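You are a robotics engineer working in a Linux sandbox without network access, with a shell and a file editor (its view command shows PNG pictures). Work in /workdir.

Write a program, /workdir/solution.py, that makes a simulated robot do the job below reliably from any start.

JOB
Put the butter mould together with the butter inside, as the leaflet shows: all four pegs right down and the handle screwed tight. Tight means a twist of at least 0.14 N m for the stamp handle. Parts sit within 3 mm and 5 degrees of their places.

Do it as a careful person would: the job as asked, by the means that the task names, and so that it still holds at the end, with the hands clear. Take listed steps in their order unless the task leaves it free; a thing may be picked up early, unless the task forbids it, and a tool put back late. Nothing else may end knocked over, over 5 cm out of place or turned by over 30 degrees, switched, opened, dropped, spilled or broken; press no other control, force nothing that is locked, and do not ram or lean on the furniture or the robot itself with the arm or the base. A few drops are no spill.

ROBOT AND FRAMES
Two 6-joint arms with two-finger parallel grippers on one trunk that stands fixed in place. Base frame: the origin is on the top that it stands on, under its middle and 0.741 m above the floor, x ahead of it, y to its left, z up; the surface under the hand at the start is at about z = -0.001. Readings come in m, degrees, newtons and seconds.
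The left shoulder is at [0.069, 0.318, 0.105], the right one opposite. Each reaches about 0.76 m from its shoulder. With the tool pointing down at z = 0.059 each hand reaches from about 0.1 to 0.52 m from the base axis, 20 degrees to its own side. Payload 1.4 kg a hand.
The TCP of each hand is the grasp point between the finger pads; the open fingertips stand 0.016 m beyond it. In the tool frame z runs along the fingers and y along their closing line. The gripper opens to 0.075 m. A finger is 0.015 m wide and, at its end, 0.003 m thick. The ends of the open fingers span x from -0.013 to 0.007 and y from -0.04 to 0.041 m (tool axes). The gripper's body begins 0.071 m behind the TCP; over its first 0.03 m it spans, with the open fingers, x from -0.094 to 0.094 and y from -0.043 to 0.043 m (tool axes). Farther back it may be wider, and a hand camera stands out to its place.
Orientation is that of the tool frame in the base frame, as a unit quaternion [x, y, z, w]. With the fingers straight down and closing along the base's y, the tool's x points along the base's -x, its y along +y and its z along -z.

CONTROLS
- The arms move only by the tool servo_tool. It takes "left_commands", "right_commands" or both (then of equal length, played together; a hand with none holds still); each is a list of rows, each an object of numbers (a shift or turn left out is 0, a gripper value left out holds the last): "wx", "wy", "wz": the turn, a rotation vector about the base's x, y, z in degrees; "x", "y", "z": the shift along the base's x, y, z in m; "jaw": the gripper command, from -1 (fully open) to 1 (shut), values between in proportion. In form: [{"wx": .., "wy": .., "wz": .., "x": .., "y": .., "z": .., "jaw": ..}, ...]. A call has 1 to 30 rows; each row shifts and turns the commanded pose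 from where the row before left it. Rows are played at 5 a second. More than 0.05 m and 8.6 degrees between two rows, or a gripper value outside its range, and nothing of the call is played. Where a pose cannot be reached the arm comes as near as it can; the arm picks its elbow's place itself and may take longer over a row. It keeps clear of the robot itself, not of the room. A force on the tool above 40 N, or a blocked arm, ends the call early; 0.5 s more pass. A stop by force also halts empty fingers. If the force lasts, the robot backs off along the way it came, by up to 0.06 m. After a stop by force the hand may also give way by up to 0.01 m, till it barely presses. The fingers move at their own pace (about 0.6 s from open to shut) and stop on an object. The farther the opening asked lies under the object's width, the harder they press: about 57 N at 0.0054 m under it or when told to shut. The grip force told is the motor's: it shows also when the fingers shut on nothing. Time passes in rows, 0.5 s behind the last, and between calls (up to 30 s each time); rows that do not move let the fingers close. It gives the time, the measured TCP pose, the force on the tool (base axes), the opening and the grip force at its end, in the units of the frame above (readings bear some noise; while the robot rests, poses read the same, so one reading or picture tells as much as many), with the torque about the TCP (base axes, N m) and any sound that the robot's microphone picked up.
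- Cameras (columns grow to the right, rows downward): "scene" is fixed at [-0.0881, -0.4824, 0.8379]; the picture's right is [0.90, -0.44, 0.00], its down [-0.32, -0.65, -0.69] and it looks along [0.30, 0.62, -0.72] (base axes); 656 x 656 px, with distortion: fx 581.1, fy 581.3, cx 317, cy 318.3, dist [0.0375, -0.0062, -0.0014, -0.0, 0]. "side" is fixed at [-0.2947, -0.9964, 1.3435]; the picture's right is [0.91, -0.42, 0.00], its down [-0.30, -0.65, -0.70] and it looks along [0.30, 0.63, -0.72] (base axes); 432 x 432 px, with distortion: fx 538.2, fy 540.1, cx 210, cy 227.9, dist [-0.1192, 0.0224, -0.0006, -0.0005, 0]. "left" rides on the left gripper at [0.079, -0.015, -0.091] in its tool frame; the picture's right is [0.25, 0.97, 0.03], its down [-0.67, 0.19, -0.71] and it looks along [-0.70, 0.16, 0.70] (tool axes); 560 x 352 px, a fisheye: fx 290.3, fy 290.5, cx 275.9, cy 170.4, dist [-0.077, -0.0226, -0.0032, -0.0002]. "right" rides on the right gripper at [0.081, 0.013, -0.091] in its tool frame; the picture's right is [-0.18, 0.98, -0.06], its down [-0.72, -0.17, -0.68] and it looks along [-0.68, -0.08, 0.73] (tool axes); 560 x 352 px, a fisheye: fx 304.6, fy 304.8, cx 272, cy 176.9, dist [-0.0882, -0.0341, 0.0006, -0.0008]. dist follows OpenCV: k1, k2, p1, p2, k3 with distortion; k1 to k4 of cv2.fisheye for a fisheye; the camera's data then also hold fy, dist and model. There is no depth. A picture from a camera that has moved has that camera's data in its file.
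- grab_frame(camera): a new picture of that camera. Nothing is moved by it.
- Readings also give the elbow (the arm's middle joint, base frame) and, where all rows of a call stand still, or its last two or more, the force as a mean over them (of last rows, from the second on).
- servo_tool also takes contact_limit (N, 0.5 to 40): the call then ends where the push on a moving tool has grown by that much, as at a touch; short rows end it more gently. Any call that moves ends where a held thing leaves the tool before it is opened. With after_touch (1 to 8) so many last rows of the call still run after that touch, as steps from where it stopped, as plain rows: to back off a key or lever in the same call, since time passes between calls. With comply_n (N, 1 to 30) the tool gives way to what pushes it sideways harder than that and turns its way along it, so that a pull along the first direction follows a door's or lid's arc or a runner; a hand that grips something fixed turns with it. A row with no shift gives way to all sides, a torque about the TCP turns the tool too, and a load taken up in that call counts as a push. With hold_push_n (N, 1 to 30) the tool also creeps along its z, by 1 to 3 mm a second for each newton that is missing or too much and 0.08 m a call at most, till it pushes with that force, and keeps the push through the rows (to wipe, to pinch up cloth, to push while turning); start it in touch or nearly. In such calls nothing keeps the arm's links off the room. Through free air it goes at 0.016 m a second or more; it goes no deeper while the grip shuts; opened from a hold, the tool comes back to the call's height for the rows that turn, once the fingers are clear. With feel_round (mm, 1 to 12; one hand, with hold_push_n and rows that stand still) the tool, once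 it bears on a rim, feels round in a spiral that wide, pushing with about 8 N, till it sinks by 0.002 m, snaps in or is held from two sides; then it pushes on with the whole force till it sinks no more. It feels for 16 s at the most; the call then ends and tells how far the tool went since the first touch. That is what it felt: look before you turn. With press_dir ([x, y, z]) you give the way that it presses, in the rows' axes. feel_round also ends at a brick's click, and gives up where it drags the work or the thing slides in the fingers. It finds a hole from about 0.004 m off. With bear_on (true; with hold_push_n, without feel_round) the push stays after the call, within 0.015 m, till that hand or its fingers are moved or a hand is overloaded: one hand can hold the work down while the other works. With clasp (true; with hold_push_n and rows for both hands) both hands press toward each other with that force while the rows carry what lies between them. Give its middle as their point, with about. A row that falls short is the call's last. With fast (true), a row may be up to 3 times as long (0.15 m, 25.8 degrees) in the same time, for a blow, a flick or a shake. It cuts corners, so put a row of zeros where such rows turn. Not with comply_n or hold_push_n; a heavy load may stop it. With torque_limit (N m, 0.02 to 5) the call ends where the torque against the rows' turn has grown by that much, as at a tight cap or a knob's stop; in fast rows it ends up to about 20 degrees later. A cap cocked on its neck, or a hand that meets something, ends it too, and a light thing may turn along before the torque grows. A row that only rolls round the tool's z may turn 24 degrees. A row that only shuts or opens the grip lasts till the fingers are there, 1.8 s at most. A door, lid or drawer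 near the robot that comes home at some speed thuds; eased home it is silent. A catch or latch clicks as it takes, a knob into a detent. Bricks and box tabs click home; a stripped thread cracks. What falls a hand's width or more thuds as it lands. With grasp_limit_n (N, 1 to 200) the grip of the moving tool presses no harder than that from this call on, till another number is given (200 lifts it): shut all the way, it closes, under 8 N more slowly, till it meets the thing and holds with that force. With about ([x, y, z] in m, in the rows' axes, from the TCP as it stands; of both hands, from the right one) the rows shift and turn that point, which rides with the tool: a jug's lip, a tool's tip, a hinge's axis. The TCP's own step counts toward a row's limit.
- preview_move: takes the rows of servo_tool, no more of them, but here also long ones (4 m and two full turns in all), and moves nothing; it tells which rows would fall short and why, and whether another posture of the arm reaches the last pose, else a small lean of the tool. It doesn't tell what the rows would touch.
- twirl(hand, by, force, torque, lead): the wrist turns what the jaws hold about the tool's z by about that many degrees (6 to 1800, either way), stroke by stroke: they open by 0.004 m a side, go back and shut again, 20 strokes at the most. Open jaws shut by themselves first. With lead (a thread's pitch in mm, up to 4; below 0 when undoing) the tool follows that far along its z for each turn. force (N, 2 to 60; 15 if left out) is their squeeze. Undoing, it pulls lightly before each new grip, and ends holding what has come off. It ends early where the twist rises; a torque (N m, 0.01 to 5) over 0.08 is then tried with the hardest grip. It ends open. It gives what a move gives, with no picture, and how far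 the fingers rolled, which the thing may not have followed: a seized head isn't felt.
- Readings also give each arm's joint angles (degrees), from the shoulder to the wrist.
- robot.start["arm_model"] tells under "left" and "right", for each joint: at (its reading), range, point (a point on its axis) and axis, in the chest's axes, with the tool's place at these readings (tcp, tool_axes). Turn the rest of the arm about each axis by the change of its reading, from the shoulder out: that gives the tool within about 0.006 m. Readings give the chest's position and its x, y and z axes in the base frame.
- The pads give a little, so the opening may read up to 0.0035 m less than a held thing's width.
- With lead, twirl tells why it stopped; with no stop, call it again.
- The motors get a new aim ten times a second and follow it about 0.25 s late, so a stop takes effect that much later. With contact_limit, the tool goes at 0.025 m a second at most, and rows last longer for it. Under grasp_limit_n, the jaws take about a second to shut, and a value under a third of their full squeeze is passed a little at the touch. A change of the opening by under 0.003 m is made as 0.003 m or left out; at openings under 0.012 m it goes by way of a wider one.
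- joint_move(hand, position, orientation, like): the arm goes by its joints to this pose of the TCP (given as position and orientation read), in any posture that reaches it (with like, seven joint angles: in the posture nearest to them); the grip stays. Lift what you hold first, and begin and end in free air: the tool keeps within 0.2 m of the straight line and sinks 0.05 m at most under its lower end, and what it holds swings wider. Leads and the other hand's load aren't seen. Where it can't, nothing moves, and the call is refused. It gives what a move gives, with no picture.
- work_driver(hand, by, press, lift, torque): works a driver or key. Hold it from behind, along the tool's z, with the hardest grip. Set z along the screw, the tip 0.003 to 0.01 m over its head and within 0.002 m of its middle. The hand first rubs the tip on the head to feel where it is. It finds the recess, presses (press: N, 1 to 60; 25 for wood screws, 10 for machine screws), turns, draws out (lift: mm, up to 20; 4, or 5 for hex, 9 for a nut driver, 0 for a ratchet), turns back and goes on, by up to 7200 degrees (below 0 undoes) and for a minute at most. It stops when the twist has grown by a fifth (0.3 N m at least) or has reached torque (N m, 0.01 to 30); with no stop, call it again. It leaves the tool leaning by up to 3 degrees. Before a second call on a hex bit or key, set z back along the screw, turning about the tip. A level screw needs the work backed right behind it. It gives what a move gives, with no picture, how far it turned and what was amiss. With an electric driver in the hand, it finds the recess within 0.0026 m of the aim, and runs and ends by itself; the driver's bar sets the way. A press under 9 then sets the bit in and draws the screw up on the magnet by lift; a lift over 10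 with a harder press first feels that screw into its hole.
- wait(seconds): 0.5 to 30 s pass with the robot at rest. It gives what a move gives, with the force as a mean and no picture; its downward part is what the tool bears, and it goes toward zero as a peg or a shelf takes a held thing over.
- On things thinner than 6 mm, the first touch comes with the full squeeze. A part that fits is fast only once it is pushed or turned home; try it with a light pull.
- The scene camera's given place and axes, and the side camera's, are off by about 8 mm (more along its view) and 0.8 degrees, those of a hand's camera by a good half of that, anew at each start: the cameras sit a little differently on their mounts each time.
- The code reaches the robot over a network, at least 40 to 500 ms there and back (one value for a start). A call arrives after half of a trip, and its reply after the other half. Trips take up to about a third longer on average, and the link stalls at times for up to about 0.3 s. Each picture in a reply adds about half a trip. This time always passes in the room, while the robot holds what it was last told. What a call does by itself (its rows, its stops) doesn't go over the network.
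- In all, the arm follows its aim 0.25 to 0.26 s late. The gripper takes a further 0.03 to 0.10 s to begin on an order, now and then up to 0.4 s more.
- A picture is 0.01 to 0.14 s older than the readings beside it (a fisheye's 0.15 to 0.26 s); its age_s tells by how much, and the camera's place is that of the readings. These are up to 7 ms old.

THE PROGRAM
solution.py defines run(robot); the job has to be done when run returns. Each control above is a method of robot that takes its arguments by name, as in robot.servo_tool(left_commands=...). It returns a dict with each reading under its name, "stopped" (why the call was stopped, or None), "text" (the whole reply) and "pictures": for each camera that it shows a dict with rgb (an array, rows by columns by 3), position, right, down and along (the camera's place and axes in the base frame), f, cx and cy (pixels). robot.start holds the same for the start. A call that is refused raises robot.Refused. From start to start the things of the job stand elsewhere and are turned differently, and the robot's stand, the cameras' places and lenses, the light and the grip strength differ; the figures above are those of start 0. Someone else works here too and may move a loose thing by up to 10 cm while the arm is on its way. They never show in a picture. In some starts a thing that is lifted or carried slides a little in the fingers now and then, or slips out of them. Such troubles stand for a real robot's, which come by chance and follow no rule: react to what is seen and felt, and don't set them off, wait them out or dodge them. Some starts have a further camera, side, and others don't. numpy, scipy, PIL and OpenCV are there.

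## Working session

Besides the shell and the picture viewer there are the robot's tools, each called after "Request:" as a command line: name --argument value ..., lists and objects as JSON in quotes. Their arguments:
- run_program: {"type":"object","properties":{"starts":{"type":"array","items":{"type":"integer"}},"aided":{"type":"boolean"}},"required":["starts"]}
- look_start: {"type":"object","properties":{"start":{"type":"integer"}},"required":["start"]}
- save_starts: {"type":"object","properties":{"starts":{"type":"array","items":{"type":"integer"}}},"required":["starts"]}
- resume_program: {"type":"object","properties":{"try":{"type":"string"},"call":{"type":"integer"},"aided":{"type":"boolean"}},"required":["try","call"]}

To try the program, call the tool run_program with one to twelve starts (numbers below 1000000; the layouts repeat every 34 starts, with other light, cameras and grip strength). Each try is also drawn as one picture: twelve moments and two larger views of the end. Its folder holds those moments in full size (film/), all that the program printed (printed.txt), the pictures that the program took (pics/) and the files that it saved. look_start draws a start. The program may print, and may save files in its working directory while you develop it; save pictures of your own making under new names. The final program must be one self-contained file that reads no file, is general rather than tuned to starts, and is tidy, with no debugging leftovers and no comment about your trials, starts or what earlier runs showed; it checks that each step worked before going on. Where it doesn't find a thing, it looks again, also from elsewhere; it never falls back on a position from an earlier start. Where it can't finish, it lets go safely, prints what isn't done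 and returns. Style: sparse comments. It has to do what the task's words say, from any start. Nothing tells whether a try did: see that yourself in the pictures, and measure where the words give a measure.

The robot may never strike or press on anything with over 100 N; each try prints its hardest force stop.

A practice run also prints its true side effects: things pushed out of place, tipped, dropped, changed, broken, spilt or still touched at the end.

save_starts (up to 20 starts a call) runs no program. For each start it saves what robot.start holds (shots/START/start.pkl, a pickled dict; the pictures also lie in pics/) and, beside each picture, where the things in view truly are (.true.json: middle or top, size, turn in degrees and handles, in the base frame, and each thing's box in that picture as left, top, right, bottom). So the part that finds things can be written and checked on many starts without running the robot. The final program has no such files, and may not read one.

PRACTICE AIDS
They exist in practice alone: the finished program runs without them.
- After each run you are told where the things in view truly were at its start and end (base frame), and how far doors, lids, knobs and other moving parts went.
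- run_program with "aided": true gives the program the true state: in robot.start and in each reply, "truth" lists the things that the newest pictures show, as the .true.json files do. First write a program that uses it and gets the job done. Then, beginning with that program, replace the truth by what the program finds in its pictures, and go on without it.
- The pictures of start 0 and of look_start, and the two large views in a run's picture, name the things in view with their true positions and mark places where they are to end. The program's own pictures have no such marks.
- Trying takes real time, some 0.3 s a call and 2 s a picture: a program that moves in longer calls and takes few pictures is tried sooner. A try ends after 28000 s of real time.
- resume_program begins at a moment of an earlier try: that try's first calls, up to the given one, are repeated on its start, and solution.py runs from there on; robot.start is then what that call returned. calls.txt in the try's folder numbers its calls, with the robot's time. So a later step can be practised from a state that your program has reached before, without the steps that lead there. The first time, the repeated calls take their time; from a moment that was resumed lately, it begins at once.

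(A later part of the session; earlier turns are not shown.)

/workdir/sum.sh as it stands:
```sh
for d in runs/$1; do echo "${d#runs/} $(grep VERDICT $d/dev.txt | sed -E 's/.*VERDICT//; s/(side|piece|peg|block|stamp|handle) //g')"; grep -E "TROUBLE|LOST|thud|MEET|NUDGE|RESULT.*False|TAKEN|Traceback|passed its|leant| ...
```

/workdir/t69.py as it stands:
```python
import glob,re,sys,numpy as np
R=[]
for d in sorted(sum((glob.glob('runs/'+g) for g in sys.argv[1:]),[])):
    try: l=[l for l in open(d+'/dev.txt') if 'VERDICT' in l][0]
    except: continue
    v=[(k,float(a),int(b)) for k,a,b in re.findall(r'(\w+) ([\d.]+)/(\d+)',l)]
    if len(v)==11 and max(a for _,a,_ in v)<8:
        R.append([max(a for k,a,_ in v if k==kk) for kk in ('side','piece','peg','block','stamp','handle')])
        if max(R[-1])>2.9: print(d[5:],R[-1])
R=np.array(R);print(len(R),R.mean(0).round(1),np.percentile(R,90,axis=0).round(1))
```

Request:
run_program --starts '[349,352,355,357,358,359,360,361,362,363,364,365]' --aided true

```text
start 349: the program ran to its end; ended at 1611 s after 643 calls; force stops 0; side effects: none; picture: runs/040_start349/film.png
truly, at the start (base frame, m): mould board middle [0.237, 0.043, 0.012], turned 94.0 degrees; long side middle [0.289, 0.319, 0.039], turned 66.0 degrees; long side middle [0.336, 0.297, 0.039], turned 66.0 degrees; end piece middle [0.194, 0.361, 0.039], turned 66.0 degrees; end piece middle [0.241, 0.34, 0.039], turned 66.0 degrees; peg middle [0.167, -0.152, 0.037], turned 55.0 degrees; peg middle [0.172, -0.197, 0.037], turned 19.0 degrees; peg middle [0.178, -0.243, 0.037], turned 48.0 degrees; peg middle [0.183, -0.289, 0.037], turned -94.0 degrees; butter block middle [0.437, 0.104, 0.019], turned 116.0 degrees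; butter stamp middle [0.455, -0.173, 0.019], turned -164.0 degrees; stamp handle middle [0.499, 0.19, 0.013], turned -102.0 degrees; butter tile middle [0.415, -0.25, 0.001], turned 106.0 degrees; slotted holder middle [0.265, 0.329, 0.008], turned -114.0 degrees; peg holder middle [0.175, -0.22, 0.015], turned -83.0 degrees; lid middle [0.702, 0.446, 0.123], turned -28.0 degrees
truly, at the end (base frame, m): mould board middle [0.237, 0.043, 0.012], turned 94.0 degrees; long side middle [0.201, 0.04, 0.049], turned -86.0 degrees; long side middle [0.273, 0.046, 0.049], turned -86.0 degrees; end piece middle [0.242, -0.019, 0.049], turned 4.0 degrees; end piece middle [0.233, 0.106, 0.049], turned 4.0 degrees; peg middle [0.268, 0.122, 0.065], turned 52.0 degrees; peg middle [0.195, 0.116, 0.065], turned 19.0 degrees; peg middle [0.206, -0.036, 0.065], turned 168.0 degrees; peg middle [0.278, -0.03, 0.065], turned -11.0 degrees; butter block middle [0.237, 0.043, 0.049], turned 94.0 degrees; butter stamp middle [0.236, 0.043, 0.087], turned -85.0 degrees; stamp handle middle [0.236, 0.043, 0.113], turned 169.0 degrees; slotted holder middle [0.265, 0.329, 0.008], turned -114.0 degrees; peg holder middle [0.176, -0.22, 0.015], turned -83.0 degrees
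The mould is together and the handle is tight.

start 352: the program ran to its end; ended at 1292 s after 607 calls; force stops 0; side effects: none; picture: runs/040_start352/film.png
truly, at the start (base frame, m): mould board middle [0.343, 0.218, 0.013], turned -37.0 degrees; long side middle [0.514, 0.454, 0.04], turned 51.0 degrees; long side middle [0.554, 0.421, 0.04], turned -130.0 degrees; end piece middle [0.433, 0.52, 0.04], turned 51.0 degrees; end piece middle [0.473, 0.487, 0.04], turned 51.0 degrees; peg middle [0.19, 0.176, 0.038], turned -167.0 degrees; peg middle [0.148, 0.158, 0.038], turned 14.0 degrees; peg middle [0.105, 0.14, 0.038], turned -54.0 degrees; peg middle [0.063, 0.122, 0.038], turned 170.0 degrees; butter block middle [0.234, -0.1, 0.028], turned -158.0 degrees; butter stamp middle [0.486, 0.07, 0.014], turned -103.0 degrees; stamp handle middle [0.563, 0.283, 0.014], turned -130.0 degrees; butter tile middle [0.246, -0.047, 0.002], turned -81.0 degrees; leaflet middle [0.582, -0.124, 0.131], turned -130.0 degrees; slotted holder middle [0.494, 0.471, 0.009], turned -129.0 degrees
truly, at the end (base frame, m): mould board middle [0.343, 0.218, 0.013], turned -37.0 degrees; long side middle [0.365, 0.247, 0.05], turned -37.0 degrees; long side middle [0.321, 0.189, 0.05], turned 143.0 degrees; end piece middle [0.393, 0.18, 0.05], turned 53.0 degrees; end piece middle [0.294, 0.255, 0.05], turned 53.0 degrees; peg middle [0.425, 0.201, 0.066], turned -140.0 degrees; peg middle [0.261, 0.235, 0.066], turned -47.0 degrees; peg middle [0.381, 0.142, 0.066], turned 37.0 degrees; peg middle [0.305, 0.293, 0.066], turned 140.0 degrees; butter block middle [0.343, 0.218, 0.05], turned 143.0 degrees; butter stamp middle [0.343,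 0.218, 0.088], turned 144.0 degrees; stamp handle middle [0.343, 0.218, 0.114], turned 68.0 degrees
The mould is together and the handle is tight.

start 355: the program ran to its end; ended at 1462 s after 707 calls; force stops 0; side effects: none; picture: runs/040_start355/film.png
truly, at the start (base frame, m): mould board middle [0.397, 0.208, 0.014], turned -105.0 degrees; long side middle [0.622, 0.407, 0.041], turned 27.0 degrees; long side middle [0.645, 0.361, 0.041], turned 27.0 degrees; end piece middle [0.575, 0.5, 0.041], turned 27.0 degrees; end piece middle [0.598, 0.453, 0.041], turned 27.0 degrees; peg middle [0.164, 0.181, 0.039], turned -26.0 degrees; peg middle [0.135, 0.145, 0.039], turned 50.0 degrees; peg middle [0.107, 0.109, 0.039], turned 20.0 degrees; peg middle [0.078, 0.073, 0.039], turned -130.0 degrees; butter block middle [0.42, -0.067, 0.021], turned -112.0 degrees; butter stamp middle [0.278, -0.093, 0.023], turned 153.0 degrees; stamp handle middle [0.516, 0.103, 0.014], turned 143.0 degrees; butter tile middle [0.273, -0.071, 0.003], turned -109.0 degrees; leaflet middle [0.627, -0.108, 0.131], turned -128.0 degrees; slotted holder middle [0.61, 0.43, 0.01], turned -153.0 degrees; peg holder middle [0.121, 0.127, 0.017], turned -128.0 degrees
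truly, at the end (base frame, m): mould board middle [0.397, 0.209, 0.014], turned -106.0 degrees; long side middle [0.432, 0.199, 0.051], turned -106.0 degrees; long side middle [0.362, 0.219, 0.051], turned -106.0 degrees; end piece middle [0.38, 0.149, 0.051], turned -16.0 degrees; end piece middle [0.414, 0.269, 0.051], turned -16.0 degrees; peg middle [0.411, 0.126, 0.067], turned 56.0 degrees; peg middle [0.452, 0.272, 0.067], turned -166.0 degrees; peg middle [0.341, 0.147, 0.067], turned 132.0 degrees; peg middle [0.382, 0.293, 0.067], turned 149.0 degrees; butter block middle [0.397, 0.209, 0.051], turned -106.0 degrees; butter stamp middle [0.395, 0.209, 0.089], turned -106.0 degrees; stamp handle middle [0.395, 0.209, 0.114], turned 90.0 degrees
The mould is together and the handle is tight.

start 357: the program ran to its end; ended at 1739 s after 729 calls; force stops 0; side effects: none; picture: runs/040_start357/film.png
truly, at the start (base frame, m): mould board middle [0.32, 0.201, 0.014], turned -168.0 degrees; long side middle [0.658, 0.18, 0.041], turned 24.0 degrees; long side middle [0.679, 0.133, 0.041], turned 24.0 degrees; end piece middle [0.615, 0.275, 0.041], turned 24.0 degrees; end piece middle [0.636, 0.228, 0.041], turned 24.0 degrees; peg middle [0.251, -0.027, 0.039], turned -48.0 degrees; peg middle [0.218, -0.059, 0.039], turned -169.0 degrees; peg middle [0.185, -0.091, 0.039], turned -89.0 degrees; peg middle [0.152, -0.123, 0.039], turned 68.0 degrees; butter block middle [0.107, 0.139, 0.021], turned 14.0 degrees; butter stamp middle [0.33, -0.092, 0.023], turned 44.0 degrees; stamp handle middle [0.483, 0.077, 0.015], turned 36.0 degrees; peg holder middle [0.202, -0.075, 0.017], turned -136.0 degrees; leaflet middle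 [0.554, -0.174, 0.132], turned -134.0 degrees; butter tile middle [0.391, -0.062, 0.003], turned -151.0 degrees; slotted holder middle [0.647, 0.204, 0.01], turned -156.0 degrees
truly, at the end (base frame, m): mould board middle [0.319, 0.201, 0.014], turned -168.0 degrees; long side middle [0.326, 0.165, 0.051], turned 12.0 degrees; long side middle [0.311, 0.236, 0.051], turned 11.0 degrees; end piece middle [0.258, 0.188, 0.051], turned -78.0 degrees; end piece middle [0.38, 0.212, 0.051], turned -78.0 degrees; peg middle [0.385, 0.252, 0.067], turned 7.0 degrees; peg middle [0.4, 0.18, 0.067], turned -171.0 degrees; peg middle [0.252, 0.15, 0.067], turned -94.0 degrees; peg middle [0.236, 0.221, 0.067], turned 57.0 degrees; butter block middle [0.317, 0.201, 0.051], turned -167.0 degrees; butter stamp middle [0.319, 0.201, 0.089], turned 12.0 degrees; stamp handle middle [0.319, 0.201, 0.115], turned 52.0 degrees
The mould is together and the handle is tight.

start 358: the program ran to its end; ended at 1536 s after 672 calls; force stops 0; side effects: none; picture: runs/040_start358/film.png
truly, at the start (base frame, m): mould board middle [0.283, 0.199, 0.014], turned -86.0 degrees; long side middle [0.239, 0.506, 0.041], turned 111.0 degrees; long side middle [0.287, 0.524, 0.041], turned 111.0 degrees; end piece middle [0.142, 0.468, 0.041], turned 111.0 degrees; end piece middle [0.19, 0.487, 0.041], turned 111.0 degrees; peg middle [0.119, 0.009, 0.039], turned 140.0 degrees; peg middle [0.143, -0.03, 0.039], turned 37.0 degrees; peg middle [0.167, -0.07, 0.039], turned -156.0 degrees; peg middle [0.19, -0.109, 0.039], turned 85.0 degrees; butter block middle [0.405, -0.003, 0.029], turned 164.0 degrees; butter stamp middle [0.432, 0.279, 0.015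], turned -177.0 degrees; stamp handle middle [0.444, 0.375, 0.015], turned 20.0 degrees; leaflet middle [0.658, 0.26, 0.131], turned -85.0 degrees; butter tile middle [0.427, -0.038, 0.003], turned -22.0 degrees; slotted holder middle [0.214, 0.496, 0.01], turned -69.0 degrees; peg holder middle [0.155, -0.05, 0.017], turned -59.0 degrees
truly, at the end (base frame, m): mould board middle [0.283, 0.199, 0.014], turned -87.0 degrees; long side middle [0.246, 0.198, 0.051], turned -87.0 degrees; long side middle [0.319, 0.202, 0.051], turned -87.0 degrees; end piece middle [0.287, 0.138, 0.051], turned 3.0 degrees; end piece middle [0.28, 0.262, 0.051], turned 3.0 degrees; peg middle [0.323, 0.127, 0.067], turned -101.0 degrees; peg middle [0.251, 0.122, 0.067], turned 161.0 degrees; peg middle [0.315, 0.278, 0.067], turned 115.0 degrees; peg middle [0.242, 0.274, 0.067], turned 172.0 degrees; butter block middle [0.283, 0.2, 0.051], turned 93.0 degrees; butter stamp middle [0.283, 0.199, 0.089], turned 94.0 degrees; stamp handle middle [0.283, 0.199, 0.114], turned -161.0 degrees; slotted holder middle [0.214, 0.496, 0.01], turned -69.0 degrees
The mould is together and the handle is tight.

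start 359: the program ran to its end; ended at 1377 s after 606 calls; force stops 0; side effects: none; picture: runs/040_start359/film.png
truly, at the start (base frame, m): mould board middle [0.279, 0.264, 0.013], turned 86.0 degrees; long side middle [0.301, 0.595, 0.04], turned 96.0 degrees; long side middle [0.352, 0.601, 0.04], turned 96.0 degrees; end piece middle [0.197, 0.583, 0.04], turned 96.0 degrees; end piece middle [0.249, 0.589, 0.04], turned 96.0 degrees; peg middle [0.275, 0.041, 0.038], turned -126.0 degrees; peg middle [0.278, -0.005, 0.038], turned -9.0 degrees; peg middle [0.281, -0.05, 0.038], turned -152.0 degrees; peg middle [0.284, -0.096, 0.038], turned -123.0 degrees; butter block middle [0.053, 0.111, 0.02], turned 148.0 degrees; butter stamp middle [0.492, 0.541, 0.014], turned -171.0 degrees; stamp handle middle [0.541, 0.292, 0.014], turned -61.0 degrees; butter tile middle [0.416, 0.041, 0.002], turned -83.0 degrees; leaflet middle [0.694, 0.229, 0.131], turned -91.0 degrees; peg holder middle [0.28, -0.027, 0.016], turned -86.0 degrees; slotted holder middle [0.275, 0.592, 0.009], turned -84.0 degrees
truly, at the end (base frame, m): mould board middle [0.28, 0.264, 0.013], turned 86.0 degrees; long side middle [0.243, 0.266, 0.05], turned 86.0 degrees; long side middle [0.316, 0.261, 0.05], turned 86.0 degrees; end piece middle [0.276, 0.201, 0.05], turned -4.0 degrees; end piece middle [0.285, 0.325, 0.05], turned -4.0 degrees; peg middle [0.311, 0.185, 0.066], turned -77.0 degrees; peg middle [0.237, 0.19, 0.066], turned 41.0 degrees; peg middle [0.248, 0.342, 0.066], turned 75.0 degrees; peg middle [0.321, 0.337, 0.066], turned -162.0 degrees; butter block middle [0.28, 0.263, 0.05], turned 86.0 degrees; butter stamp middle [0.279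, 0.264, 0.088], turned -94.0 degrees; stamp handle middle [0.279, 0.264, 0.114], turned -136.0 degrees; slotted holder middle [0.275, 0.592, 0.009], turned -84.0 degrees; apple cider bottle middle [0.323, -0.742, 0.073], turned -91.0 degrees; cherry cider bottle middle [0.251, -0.841, 0.073], turned -91.0 degrees
The mould is together and the handle is tight.

start 360: the program ran to its end; ended at 1494 s after 733 calls; force stops 0; side effects: none; picture: runs/040_start360/film.png
truly, at the start (base frame, m): mould board middle [0.191, 0.178, 0.013], turned -95.0 degrees; long side middle [0.422, 0.423, 0.04], turned -86.0 degrees; long side middle [0.474, 0.426, 0.04], turned 93.0 degrees; end piece middle [0.318, 0.416, 0.04], turned 93.0 degrees; end piece middle [0.37, 0.419, 0.04], turned 93.0 degrees; peg middle [0.208, -0.092, 0.038], turned -164.0 degrees; peg middle [0.19, -0.135, 0.038], turned 23.0 degrees; peg middle [0.172, -0.177, 0.038], turned 173.0 degrees; peg middle [0.154, -0.219, 0.038], turned -149.0 degrees; butter block middle [0.393, -0.231, 0.02], turned -167.0 degrees; butter stamp middle [0.491, 0.008, 0.014], turned 26.0 degrees; stamp handle middle [0.397, 0.149, 0.014], turned 144.0 degrees; butter tile middle [0.341, -0.124, 0.002], turned -94.0 degrees; slotted holder middle [0.396, 0.421, 0.009], turned -87.0 degrees; peg holder middle [0.181, -0.156, 0.016], turned -113.0 degrees; leaflet middle [0.695, 0.034, 0.131], turned -89.0 degrees
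truly, at the end (base frame, m): mould board middle [0.192, 0.178, 0.013], turned -96.0 degrees; long side middle [0.228, 0.173, 0.05], turned -96.0 degrees; long side middle [0.155, 0.181, 0.05], turned 84.0 degrees; end piece middle [0.185, 0.115, 0.05], turned -6.0 degrees; end piece middle [0.198, 0.239, 0.05], turned 174.0 degrees; peg middle [0.235, 0.248, 0.066], turned -85.0 degrees; peg middle [0.164, 0.256, 0.066], turned 8.0 degrees; peg middle [0.148, 0.105, 0.066], turned -149.0 degrees; peg middle [0.22, 0.097, 0.066], turned -80.0 degrees; butter block middle [0.191, 0.178, 0.05], turned -95.0 degrees; butter stamp middle [0.191, 0.178, 0.088], turned -95.0 degrees; stamp handle middle [0.191, 0.178, 0.114], turned 164.0 degrees; slotted holder middle [0.397, 0.421, 0.009], turned -87.0 degrees; apple cider bottle middle [0.259, -0.875, 0.073], turned -94.0 degrees
The mould is together and the handle is tight.

start 361: the program ran to its end; ended at 1730 s after 700 calls; force stops 0; side effects: none; picture: runs/040_start361/film.png
truly, at the start (base frame, m): mould board middle [0.342, 0.204, 0.011], turned -93.0 degrees; long side middle [0.303, 0.468, 0.038], turned 80.0 degrees; long side middle [0.355, 0.459, 0.038], turned -99.0 degrees; end piece middle [0.201, 0.485, 0.038], turned 80.0 degrees; end piece middle [0.252, 0.477, 0.038], turned 80.0 degrees; peg middle [0.194, -0.05, 0.036], turned -43.0 degrees; peg middle [0.18, -0.094, 0.036], turned 94.0 degrees; peg middle [0.166, -0.137, 0.036], turned 176.0 degrees; peg middle [0.152, -0.181, 0.036], turned -163.0 degrees; butter block middle [0.135, 0.12, 0.018], turned 75.0 degrees; butter stamp middle [0.507, 0.116, 0.012], turned -123.0 degrees; stamp handle middle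 [0.506, 0.346, 0.012], turned -29.0 degrees; slotted holder middle [0.278, 0.472, 0.007], turned -100.0 degrees; butter tile middle [0.389, -0.084, 0.0], turned -129.0 degrees; peg holder middle [0.173, -0.115, 0.014], turned -108.0 degrees; leaflet middle [0.706, 0.087, 0.128], turned -100.0 degrees
truly, at the end (base frame, m): mould board middle [0.342, 0.204, 0.011], turned -93.0 degrees; long side middle [0.306, 0.205, 0.048], turned 87.0 degrees; long side middle [0.379, 0.201, 0.048], turned 87.0 degrees; end piece middle [0.34, 0.142, 0.048], turned -3.0 degrees; end piece middle [0.345, 0.265, 0.048], turned -3.0 degrees; peg middle [0.375, 0.126, 0.064], turned -144.0 degrees; peg middle [0.382, 0.277, 0.064], turned 168.0 degrees; peg middle [0.309, 0.281, 0.064], turned 162.0 degrees; peg middle [0.302, 0.129, 0.064], turned 5.0 degrees; butter block middle [0.342, 0.206, 0.048], turned 86.0 degrees; butter stamp middle [0.341, 0.204, 0.086], turned -93.0 degrees; stamp handle middle [0.341, 0.204, 0.111], turned 71.0 degrees; slotted holder middle [0.278, 0.472, 0.007], turned -100.0 degrees; apple cider bottle middle [0.229, -0.831, 0.071], turned -97.0 degrees
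The mould is together and the handle is tight.

start 362: the program ran to its end; ended at 1515 s after 678 calls; force stops 0; side effects: none; picture: runs/040_start362/film.png
truly, at the start (base frame, m): mould board middle [0.181, 0.092, 0.013], turned 87.0 degrees; long side middle [0.341, 0.347, 0.04], turned 99.0 degrees; long side middle [0.392, 0.355, 0.04], turned 99.0 degrees; end piece middle [0.238, 0.331, 0.04], turned 99.0 degrees; end piece middle [0.29, 0.339, 0.04], turned 99.0 degrees; peg middle [0.26, -0.139, 0.038], turned 62.0 degrees; peg middle [0.232, -0.175, 0.038], turned -3.0 degrees; peg middle [0.203, -0.21, 0.038], turned -175.0 degrees; butter block middle [0.298, -0.347, 0.02], turned -164.0 degrees; butter stamp middle [0.399, 0.007, 0.014], turned -65.0 degrees; stamp handle middle [0.446, 0.225, 0.014], turned -141.0 degrees; slotted holder middle [0.315, 0.343, 0.009], turned -81.0 degrees; butter tile middle [0.348, -0.213, 0.002], turned -93.0 degrees; peg holder middle [0.217, -0.192, 0.016], turned -129.0 degrees; leaflet middle [0.696, 0.06, 0.131], turned -102.0 degrees; lid middle [0.763, 0.413, 0.124], turned -123.0 degrees
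truly, at the end (base frame, m): mould board middle [0.181, 0.092, 0.013], turned 87.0 degrees; long side middle [0.217, 0.091, 0.05], turned -93.0 degrees; long side middle [0.144, 0.094, 0.05], turned -93.0 degrees; end piece middle [0.177, 0.03, 0.05], turned -3.0 degrees; end piece middle [0.185, 0.154, 0.05], turned -2.0 degrees; peg middle [0.149, 0.169, 0.066], turned -80.0 degrees; peg middle [0.221, 0.167, 0.066], turned 93.0 degrees; peg middle [0.213, 0.015, 0.066], turned -17.0 degrees; peg middle [0.141, 0.018, 0.066], turned 28.0 degrees; butter block middle [0.181, 0.092, 0.05], turned -93.0 degrees; butter stamp middle [0.181, 0.092, 0.088], turned -93.0 degrees; stamp handle middle [0.181, 0.092, 0.114], turned 40.0 degrees; slotted holder middle [0.315, 0.343, 0.009], turned -81.0 degrees; peg holder middle [0.217, -0.194, 0.016], turned -129.0 degrees
The mould is together and the handle is tight.

start 363: the program ran to its end; ended at 1714 s after 841 calls; force stops 0; side effects: none; picture: runs/040_start363/film.png
truly, at the start (base frame, m): mould board middle [0.299, 0.183, 0.006], turned -86.0 degrees; long side middle [0.268, 0.472, 0.033], turned 83.0 degrees; long side middle [0.32, 0.465, 0.033], turned 83.0 degrees; end piece middle [0.165, 0.485, 0.033], turned 83.0 degrees; end piece middle [0.217, 0.478, 0.033], turned 83.0 degrees; peg middle [0.245, -0.002, 0.031], turned -95.0 degrees; peg middle [0.235, -0.046, 0.031], turned 178.0 degrees; peg middle [0.224, -0.091, 0.031], turned 78.0 degrees; peg middle [0.214, -0.136, 0.031], turned 148.0 degrees; butter block middle [0.13, 0.068, 0.013], turned 108.0 degrees; butter stamp middle [0.454, 0.024, 0.007], turned -102.0 degrees; stamp handle middle [0.533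, 0.214, 0.007], turned -45.0 degrees; butter tile middle [0.386, -0.117, -0.005], turned -110.0 degrees; slotted holder middle [0.243, 0.475, 0.002], turned -97.0 degrees; peg holder middle [0.229, -0.069, 0.009], turned -103.0 degrees; leaflet middle [0.702, 0.155, 0.124], turned -99.0 degrees
truly, at the end (base frame, m): mould board middle [0.299, 0.182, 0.006], turned -86.0 degrees; long side middle [0.262, 0.18, 0.043], turned -86.0 degrees; long side middle [0.335, 0.183, 0.043], turned -86.0 degrees; end piece middle [0.295, 0.244, 0.043], turned 4.0 degrees; end piece middle [0.303, 0.12, 0.043], turned 3.0 degrees; peg middle [0.267, 0.104, 0.059], turned 78.0 degrees; peg middle [0.34, 0.107, 0.059], turned -102.0 degrees; peg middle [0.331, 0.259, 0.059], turned -25.0 degrees; peg middle [0.258, 0.255, 0.059], turned 142.0 degrees; butter block middle [0.298, 0.183, 0.043], turned 94.0 degrees; butter stamp middle [0.298, 0.182, 0.081], turned 94.0 degrees; stamp handle middle [0.298, 0.182, 0.107], turned -159.0 degrees; slotted holder middle [0.243, 0.475, 0.002], turned -97.0 degrees
The mould is together and the handle is tight.

start 364: the program ran to its end; ended at 1644 s after 683 calls; force stops 0; side effects: none; picture: runs/040_start364/film.png
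truly, at the start (base frame, m): mould board middle [0.243, 0.124, 0.013], turned -24.0 degrees; long side middle [0.467, 0.32, 0.04], turned 94.0 degrees; long side middle [0.519, 0.323, 0.04], turned 94.0 degrees; end piece middle [0.364, 0.313, 0.04], turned 94.0 degrees; end piece middle [0.416, 0.317, 0.04], turned 93.0 degrees; peg middle [0.291, -0.186, 0.038], turned -31.0 degrees; peg middle [0.292, -0.232, 0.038], turned 56.0 degrees; peg middle [0.293, -0.278, 0.038], turned -159.0 degrees; peg middle [0.294, -0.324, 0.038], turned -152.0 degrees; butter block middle [0.166, -0.116, 0.02], turned -111.0 degrees; butter stamp middle [0.47, 0.045, 0.014], turned 123.0 degrees; stamp handle middle [0.476, 0.173, 0.014], turned -15.0 degrees; slotted holder middle [0.441, 0.318, 0.009], turned -86.0 degrees; butter tile middle [0.437, -0.21, 0.002], turned -136.0 degrees; peg holder middle [0.293, -0.255, 0.016], turned -89.0 degrees; leaflet middle [0.69, -0.017, 0.131], turned -96.0 degrees
truly, at the end (base frame, m): mould board middle [0.243, 0.124, 0.013], turned -24.0 degrees; long side middle [0.228, 0.091, 0.05], turned -24.0 degrees; long side middle [0.259, 0.157, 0.05], turned -24.0 degrees; end piece middle [0.186, 0.149, 0.05], turned 65.0 degrees; end piece middle [0.3, 0.097, 0.05], turned -114.0 degrees; peg middle [0.189, 0.188, 0.066], turned 29.0 degrees; peg middle [0.328, 0.126, 0.066], turned -101.0 degrees; peg middle [0.159, 0.122, 0.066], turned -100.0 degrees; peg middle [0.297, 0.06, 0.066], turned 150.0 degrees; butter block middle [0.242, 0.124, 0.05], turned -23.0 degrees; butter stamp middle [0.244, 0.124, 0.088], turned 156.0 degrees; stamp handle middle [0.244, 0.124, 0.114], turned -70.0 degrees; peg holder middle [0.293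, -0.255, 0.016], turned -89.0 degrees
The mould is together and the handle is tight.

start 365: the program ran to its end; ended at 1411 s after 646 calls; force stops 0; side effects: none; picture: runs/040_start365/film.png
truly, at the start (base frame, m): mould board middle [0.364, 0.216, 0.012], turned -149.0 degrees; long side middle [0.531, 0.44, 0.039], turned 40.0 degrees; long side middle [0.564, 0.4, 0.039], turned 40.0 degrees; end piece middle [0.463, 0.519, 0.039], turned 40.0 degrees; end piece middle [0.497, 0.479, 0.039], turned 40.0 degrees; peg middle [0.198, 0.063, 0.037], turned 141.0 degrees; peg middle [0.164, 0.032, 0.037], turned -53.0 degrees; peg middle [0.13, 0.001, 0.037], turned -166.0 degrees; peg middle [0.096, -0.03, 0.037], turned 88.0 degrees; butter block middle [0.64, 0.211, 0.019], turned 153.0 degrees; butter stamp middle [0.385, -0.06, 0.021], turned 45.0 degrees; stamp handle middle [0.468, 0.056, 0.013], turned -114.0 degrees; butter tile middle [0.379, -0.055, 0.001], turned -114.0 degrees; leaflet middle [0.68, -0.112, 0.13], turned -142.0 degrees; slotted holder middle [0.514, 0.46, 0.008], turned -140.0 degrees; peg holder middle [0.147, 0.017, 0.015], turned -138.0 degrees
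truly, at the end (base frame, m): mould board middle [0.364, 0.216, 0.012], turned -149.0 degrees; long side middle [0.382, 0.184, 0.049], turned 31.0 degrees; long side middle [0.344, 0.247, 0.049], turned 31.0 degrees; end piece middle [0.417, 0.247, 0.049], turned -59.0 degrees; end piece middle [0.31, 0.184, 0.049], turned -58.0 degrees; peg middle [0.409, 0.286, 0.065], turned 10.0 degrees; peg middle [0.447, 0.224, 0.065], turned -66.0 degrees; peg middle [0.317, 0.145, 0.065], turned -148.0 degrees; peg middle [0.279, 0.207, 0.065], turned 106.0 degrees; butter block middle [0.363, 0.216, 0.049], turned -148.0 degrees; butter stamp middle [0.364, 0.216, 0.087], turned 32.0 degrees; stamp handle middle [0.364, 0.216, 0.113], turned 75.0 degrees
The mould is together and the handle is tight.
```

```bash
cd /workdir && sh sum.sh '040*' 60 700; python3 t69.py '040*' | tail -15
```

```text
040_start349  0.8/0, 0.8/0, 1.4/0, 2.2/0, 1.1/0, 0.2/0, 1.1/0, 0.9/0, 0.0/0, 1.0/1, 1.0/0
[413] slide? stamp 0.40 -> 0.66 [ 0.4 1.3 0.4 5.3 -3.1 1.9] ;
040_start352  0.3/0, 0.3/0, 1.8/0, 0.4/0, 0.9/0, 0.9/0, 1.2/0, 0.3/0, 0.0/0, 0.0/1, 0.0/0
040_start355  0.3/0, 0.3/0, 1.4/0, 1.4/0, 0.5/0, 1.2/0, 0.6/0, 1.3/0, 0.0/0, 2.0/0, 2.2/0
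[275] slide? end piece 0.54 -> 0.70 [ 0.4 5. -0. 0.1 0. -4.9;
040_start357  0.6/0, 1.0/1, 1.4/0, 2.1/0, 0.7/0, 1.0/0, 0.9/0, 1.4/0, 2.0/1, 0.0/0, 0.0/0
[300] RESULT end piece False 0.84/119 [-2.5 0.7 0.4 0.2 0. -;[302] RESULT end piece False 0.87/94 [-2.5 0.6 0.4 -0.4 -0.1;[304] RESULT end piece False 0.85/102 [-2.5 0.7 0.5 0.1 0.2 ;[660] RESULT stamp False 0.93/68 [-4.3 -0.4 -0.7 -0.5 0.3 -2;[662] RESULT stamp False 0.88/45 [-3.6 -1.1 -0.7 -0.4 -0. -2;
040_start358  1.0/0, 1.3/0, 0.8/0, 2.1/0, 1.7/0, 0.8/0, 1.7/0, 1.5/0, 1.0/0, 0.0/1, 1.0/0
[121] slide? long side 0.79 -> 0.84 [ 0. 0. 0.1 -0. 0. -0. ];
040_start359  0.7/0, 0.8/0, 2.2/0, 0.8/0, 1.1/0, 1.6/0, 0.7/0, 0.9/0, 1.0/0, 1.0/0, 1.0/0
[132] slide? long side 0.82 -> 0.88 [-0. 0.4 -0.3 0.3 0.2 0.;[373] LOST butter;
040_start360  1.3/0, 1.0/0, 2.4/0, 0.5/0, 1.9/0, 1.2/0, 1.7/0, 2.1/0, 1.0/1, 1.0/1, 1.0/0
[579] RESULT handle False 0.70/76 [-4.2 -0.6 0. 1.1 0.4 -0. ;
040_start361  1.1/0, 1.1/0, 1.6/0, 0.2/0, 0.7/0, 0.8/0, 0.5/0, 1.5/0, 2.0/1, 1.0/0, 1.4/0
[421] slide? butter 0.59 -> 0.94 [-2. -0.4 -1.1 0.3 -0. -0.2;[437] LOST stamp;
040_start362  1.1/0, 0.4/0, 1.4/0, 1.4/1, 0.8/0, 1.5/0, 0.8/0, 0.7/0, 0.0/0, 0.0/0, 0.0/0
[384] LOST butter;
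040_start363  0.7/0, 1.7/0, 1.2/0, 1.2/1, 0.7/0, 2.3/0, 1.2/0, 0.9/0, 1.4/0, 1.0/0, 1.0/0
[148] slide? long side 0.80 -> 0.87 [ 0.6 -0.2 -1.8 0.2 -1. ;[348] TROUBLE the end piece does not go into its place;
040_start364  0.5/0, 1.2/0, 1.3/1, 2.5/0, 0.3/0, 1.3/0, 0.8/0, 0.3/0, 1.0/1, 1.0/0, 1.0/0
[420] slide? butter 0.51 -> 0.94 [-1.8 -0.4 -1. 0. -0.1 -0.3;[671] RESULT stamp False 0.87/93 [ 0.6 0.6 3. 0.6 -1. -0.3] ;
040_start365  1.1/0, 1.2/0, 0.8/0, 1.8/1, 1.0/0, 0.9/0, 1.3/0, 2.0/0, 1.0/1, 0.0/1, 0.0/0
[634] RESULT end piece False 0.79/78 [ 2.4 -0. -1. -0.1 -3.8;
12 [1.  1.9 1.6 0.9 0.7 0.8] [1.3 2.4 2.1 1.9 1.  1.4]
```

```bash
cd /workdir && cp -r src src_040 && cat build.py && python3 build.py final && wc solution.py && grep -nE "DEV|log\(|truth|checkpoint|resumed|traceback|open\(['\"]|pickle|import " solution.py; python3 -m pyflakes solution.py 2>&1 | head; awk 'length>135' solution.py | wc -l; cat src/a_geom.py src/b_shapes.py
```

```text
"""build.py [final] | [resume RUN CALL] [exp FILE]"""
import sys,glob,pickle
a=sys.argv[1:]
parts=sorted(f for f in glob.glob('/workdir/src/?_*.py'))
if 'final' in a:
    s=''.join(open(f).read() for f in parts if 'z_dev' not in f)
    s=''.join(l for l in s.splitlines(True) if '#DEV' not in l)
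else:
    s=''.join(open(f).read() for f in parts)
    if 'resume' in a:
        run,call=a[a.index('resume')+1],int(a[a.index('resume')+2])
        s+=f"RESUME = {pickle.dumps((call,pickle.load(open(f'/workdir/runs/{run}/log.pkl','rb'))['states'][call]))!r}\n"
    if 'exp' in a: s+=open(a[a.index('exp')+1]).read()
compile(s,'solution.py','exec')
open('/workdir/solution.py','w').write(s);print(len(s.splitlines()),'lines')
2309 lines
  2309  14661 116133 solution.py
2:import contextlib
3:import itertools
5:import cv2
6:import numpy as np
7:from scipy.linalg import block_diag
8:from scipy.optimize import least_squares, linear_sum_assignment
9:from scipy.spatial import ConvexHull
10:from scipy.spatial.transform import Rotation
153:        """Like distance, but closer to the truth round corners."""
1026:        red, green, blue = np.log(view.picture.smooth + 12).transpose(2, 0, 1)
1104:            edges = grain(np.log(view.picture.sample(view.picture.smooth, plane)[0] + 30), 0.06)
python3.13: No module named pyflakes
0
"""Assembles the butter mould. Lengths are in mm and angles in degrees unless named otherwise."""
import contextlib
import itertools

import cv2
import numpy as np
from scipy.linalg import block_diag
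from scipy.optimize import least_squares, linear_sum_assignment
from scipy.spatial import ConvexHull
from scipy.spatial.transform import Rotation

X, Y, Z = np.eye(3)
RAD = np.pi / 180
HANDS = ("left", "right")


# ---------------------------------------------------------------- geometry

def first(items):
    return items[0]


def rot(v):
    return cv2.Rodrigues(np.asarray(v, float) * RAD)[0]


def rotvec(R):
    return Rotation.from_matrix(R).as_rotvec() / RAD


def attitudes(angles):
    """Rotations from roll, pitch and yaw."""
    return Rotation.from_euler("xyz", list(angles), degrees=True).as_matrix()


def pose(p=(0, 0, 0), R=None):
    T = np.eye(4)
    T[:3, 3] = p
    if R is not None:
        T[:3, :3] = R
    return T


def turn(v):
    return pose(R=rot(v))


def flat(x, y, z, yaw):
    return pose((x, y, z), rot(Z * yaw))


def inv(T):
    return pose(-T[:3, 3] @ T[:3, :3], T[:3, :3].T)


def apply(T, points):
    return np.asarray(points, float) @ T[:3, :3].T + T[:3, 3]


def twist(d):
    return pose(d[:3], rot(d[3:]))


def offset(A, B):
    """Shift and turn that lead from pose A to pose B, in the axes of A."""
    D = inv(A) @ B
    return np.r_[D[:3, 3], rotvec(D[:3, :3])]


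def norm(v):
    return np.linalg.norm(v, axis=-1)


def unit(v):
    return v / np.maximum(norm(v), 1e-12)[..., None]


def heading(v):
    return np.arctan2(v[1], v[0]) / RAD


def angle(a, b):
    return np.arccos(np.clip(unit(a) @ unit(b), -1, 1)) / RAD


class Solid:
    """Convex hull of some points, with its face planes and its edges."""

    def __init__(self, points, paint=None):
        self.points = points = np.asarray(points, float)
        self.paint = paint
        hull = ConvexHull(points)
        self.planes = np.unique(hull.equations.round(6), axis=0)
        ends, sides = [], []
        for i, around in enumerate(hull.neighbors):
            for k, j in enumerate(around):
                if i < j and hull.equations[i, :3] @ hull.equations[j, :3] < 1 - 1e-7:
                    ends.append(np.delete(hull.simplices[i], k))
                    sides.append(hull.equations[[i, j], :3])
        self.ends, self.sides = np.array(ends), np.array(sides)
        self.centre = (points.min(0) + points.max(0)) / 2
        self.radius = norm(points - self.centre).max()

    def distance(self, points):
        return (points @ self.planes[:, :3].T + self.planes[:, 3]).max(-1)

    def hides(self, eye, points, grow):
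        rays = points - eye
        hidden = norm(np.cross(unit(rays), self.centre - eye)) < self.radius + max(grow, 0)
        if hidden.any():
            slope = rays[hidden] @ self.planes[:, :3].T + 1e-12
            t = (grow - self.planes[:, :3] @ eye - self.planes[:, 3]) / slope
            enter = np.where(slope < 0, t, 0).max(1).clip(0)
            hidden[hidden] = enter < np.where(slope > 0, t, 1).min(1).clip(None, 1)
        return hidden


def box(x, y, z, paint=None):
    x, y = [(-a, a) if np.isscalar(a) else a for a in (x, y)]
    return Solid(list(itertools.product(x, y, z)), paint)


def ring(radius, z, x=0, count=24):
    a = np.arange(count) * 2 * np.pi / count
    return np.c_[x + radius * np.cos(a), radius * np.sin(a), np.full(count, z)]


def lathe(profile, paint=None):
    return Solid(np.vstack([ring(r, z) for r, z in profile]), paint)


class Shape:
    """A rigid thing: convex solids, and marks (closed outlines drawn on upward faces)."""

    def __init__(self, solids, marks=()):
        self.solids = solids
        self.ends = np.vstack([s.points[s.ends] for s in solids]
                              + [np.stack([m, np.roll(m, 1, 0)], 1) for m in marks])
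        self.sides = np.vstack([s.sides for s in solids] + [np.tile(Z, (len(m), 2, 1)) for m in marks])
        bend = (self.sides[:, 0] * self.sides[:, 1]).sum(1)
        self.mark = bend > 1 - 1e-9
        self.sharp = (bend < 0.5) | self.mark
        self.points = np.vstack([s.points for s in solids])
        self.centre = (self.points.min(0) + self.points.max(0)) / 2
        self.radius = norm(self.points - self.centre).max()
        rim = np.vstack([self.points, self.ends.mean(1)])
        self.outposts = rim[np.unique((rim / 12).round(), axis=0, return_index=True)[1]]

    def distance(self, points):
        return np.min([s.distance(points) for s in self.solids], 0)

    def gap(self, points):
        """Like distance, but closer to the truth round corners."""
        boxes = [norm(points - points.clip(s.points.min(0), s.points.max(0))) for s in self.solids]
        planes = [s.distance(points) for s in self.solids]
        return np.where(np.greater(planes, 0), np.maximum(boxes, planes), planes).min(0)

    def hides(self, eye, points, grow):
        return np.any([s.hides(eye, points, grow) for s in self.solids], 0)

    def edges(self, eye, step):
        """Points on the edges seen from eye, step radians apart: place, normal, whether on an outline."""
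        a, b = self.ends[:, 0], self.ends[:, 1]
        front = np.einsum("eki,ei->ek", self.sides, eye - a) > 0
        outline = front[:, 0] != front[:, 1]
        span = norm(unit(a - eye) - unit(b - eye)) * (outline | front[:, 0] & self.sharp)
        total = np.cumsum(span)
        at = np.arange(step / 2, total[-1], step)
        e = np.searchsorted(total, at)
        points = b[e] + (a - b)[e] * ((total[e] - at) / span[e])[:, None]
        u, v = self.sides[e, 0], self.sides[e, 1]
        normals = unit(np.cross(points - eye, (b - a)[e]))
        normals *= np.where((normals * (u + v)).sum(1) < 0, -1, 1)[:, None]
        past = unit(u - v) * 0.3
        seam = np.minimum(self.distance(points + past), self.distance(points - past)) < -0.01
        keep = ~seam & ~self.hides(eye, points, -0.05)
        return points[keep], normals[keep], outline[e][keep], e[keep]


class Picture:
    def __init__(self, data):
        self.rgb = np.asarray(data["rgb"], np.uint8)
        axes = Rotation.from_matrix(np.c_[data["right"], data["down"], data["along"]]).as_matrix()
        self.pose = pose(np.asarray(data["position"]) * 1000, axes)
        self.f = data["f"]
        self.scale = np.array([data["f"], data.get("fy", data["f"])])
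        self.middle = np.array([data["cx"], data["cy"]])
        self.dist = np.asarray(data.get("dist", np.zeros(5)), float)
        self.fisheye = data.get("model") == "fisheye"
        self.smooth = cv2.GaussianBlur(self.rgb.astype(np.float32), (0, 0), 0.6)

    def project(self, points):
        """Pixels of points in the camera's axes, and which of them lie in the picture."""
        x, y, z = np.moveaxis(points, -1, 0)
        r = np.hypot(x, y) + 1e-9
        theta = np.arctan2(r, z)
        k = self.dist
        if self.fisheye:
            s = theta * np.polyval([*k[::-1], 1], np.minimum(theta, 1.15) ** 2) / r
            u, v = x * s, y * s
        else:
            x, y = x / np.maximum(z, 1e-6), y / np.maximum(z, 1e-6)
            r2 = np.minimum(x * x + y * y, 4)
            s = 1 + r2 * (k[0] + r2 * (k[1] + r2 * k[4]))
            u = x * s + 2 * k[2] * x * y + k[3] * (r2 + 2 * x * x)
            v = y * s + 2 * k[3] * x * y + k[2] * (r2 + 2 * y * y)
        uv = np.stack([u, v], -1) * self.scale + self.middle
        size = np.array(self.rgb.shape[1::-1])
        inside = (theta < 1.08) & (uv > 1).all(-1) & (uv < size - 2).all(-1)
        if self.fisheye:
            inside &= norm(uv - self.middle) < 0.49 * size[0]
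        return uv, inside

    def sample(self, image, points):
        uv, inside = self.project(points)
        values = cv2.remap(image, uv.astype(np.float32), None, cv2.INTER_LINEAR, borderMode=cv2.BORDER_REPLICATE)
        return values, inside


# ---------------------------------------------------------------- the things' shapes

def finger(side):
    def section(z, back, inner, outer):
        return [(x, side * y, z) for x in (5.7, back) for y in (inner, outer)]

    kink = section(-11.1, -29.7, 0.92, 7.62)
    return Shape([Solid(section(15.15, 5.5, -0.6, 2.7) + section(12.95, -7.5, -0.47, 3.11) + kink),
                  Solid(kink + section(-48.5, -64.4, 3.1, 23.2) + section(-64, -78.7, 4.0, 23.2))])


def tenon(side):
    return Solid([(side * x, y, z) for x, cut in ((55, 0), (84.3, 0), (89, 2.3))
                  for y in (cut - 6.9, 6.9 - cut) for z in (20.2 + cut, 43.9 - cut)], "pale")


def pat(x, y, z, r):
    corner = unit(np.array([v for v in itertools.product((0, 1.0), repeat=3) if max(v)])) * r + (x - r, y - r, z - r)
    return Solid(np.vstack([corner * s + Z * z for s in itertools.product(SIGNS, repeat=3)]), "pale")


def page(x, up, wide, high):
    """Corners of a rectangle on the leaflet."""
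    return apply(pose((0, -96, 3), rot(X * 62.1)), [(x + a * wide, up + b * high, 0) for a in SIGNS for b in SIGNS])


SIGNS = (-1, 1)
FINGERS = {side: finger(side) for side in SIGNS}
PAD = np.array([-3.0, 0, 6])
PALM = Shape([box((-94, 8), 66, (-110, -61))])
STAND = Shape([lathe([(52, 0), (52, 38), (34, 80)]), Solid(np.vstack([ring(28, 70), ring(36, 600, -190)]))]
              + [Solid(pat(48, 122, 48, 47).points + (60, s * 300, -19)) for s in SIGNS])
PLATES = ("long side", "end piece")
SLOTS = (("end piece", -78, 6), ("end piece", -26, 6), ("long side", 26, 7), ("long side", 78, 7))
SHAPES = {
    "board": Shape([box(130.1, 75.2, (3.3, 18.5), "pale"), box(54.9, 28.6, (18.5, 28.5), "pale")]
                   + [box(50.2, (s * 45.3, s * 54.2), (18.5, 30), "pale") for s in SIGNS]),
    "rack": Shape([box(60, 99.5, (1, 9.8), "dark")]
                  + [box(49.7, (y + s * (t + 0.2), y + s * (t + 8)), (9.8, 21.5), "dark")
                     for _, y, t in SLOTS for s in SIGNS]),
    "peg holder": Shape([box(90, 25, (1, 35.7), "pale")]),
    "long side": Shape([box(55, 6.9, (0.2, 63.8), "pale"), tenon(1), tenon(-1)],
                       [ring(3.5, 43.9, s * 75.6) for s in SIGNS]),
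    "end piece": Shape([box(62, 6, z, "red") for z in ((0.2, 19.3), (45, 64))]
                       + [box(x, 6, (19.3, 45), "red") for x in (28.7, (44.3, 62), (-62, -44.3))]),
    "peg": Shape([lathe([(6.9, 30), (6.9, 64.9), (4.9, 68)], "dark"), lathe([(1.9, 0), (3.3, 5), (3.3, 30)], "dark")]),
    "butter": Shape([pat(51.9, 26, 22, 5.5)]),
    "stamp": Shape([box(53.5, 27.8, (0.5, 14.7), "red"), lathe([(5.9, 14.7), (5.9, 27.3), (4.5, 31.8)], "pale")]),
    "handle": Shape([lathe([(14.1, 0.3), (13.8, 3), (12.6, 19.6)], "pale"),
                     lathe([(12.6, 19.6), (16.55, 27.7), (17.5, 37.3), (16, 46), (10, 50.7)], "pale")]),
    "tile": Shape([box(70, 42, (1, 8), "white")]),
    "leaflet": Shape([Solid(np.vstack([page(0, 151.5, 210, 151.5) + Y * y for y in (0, 3)]), "paper")]),
    "jar": Shape([lathe([(55.5, 0), (55.5, 121)], "paper"), lathe([(57, 121), (57, 137)], "brown")]),
}
PRINTS = [page(*picture) for picture in ((-152, 220, 32, 16), (-52, 222, 28, 22), (48, 218, 32, 20), (-150, 122, 34, 22),
                                         (-52, 132, 28, 22), (45, 112, 32, 14), (-100, 50, 38, 26), (101, 48, 58, 34))]
```

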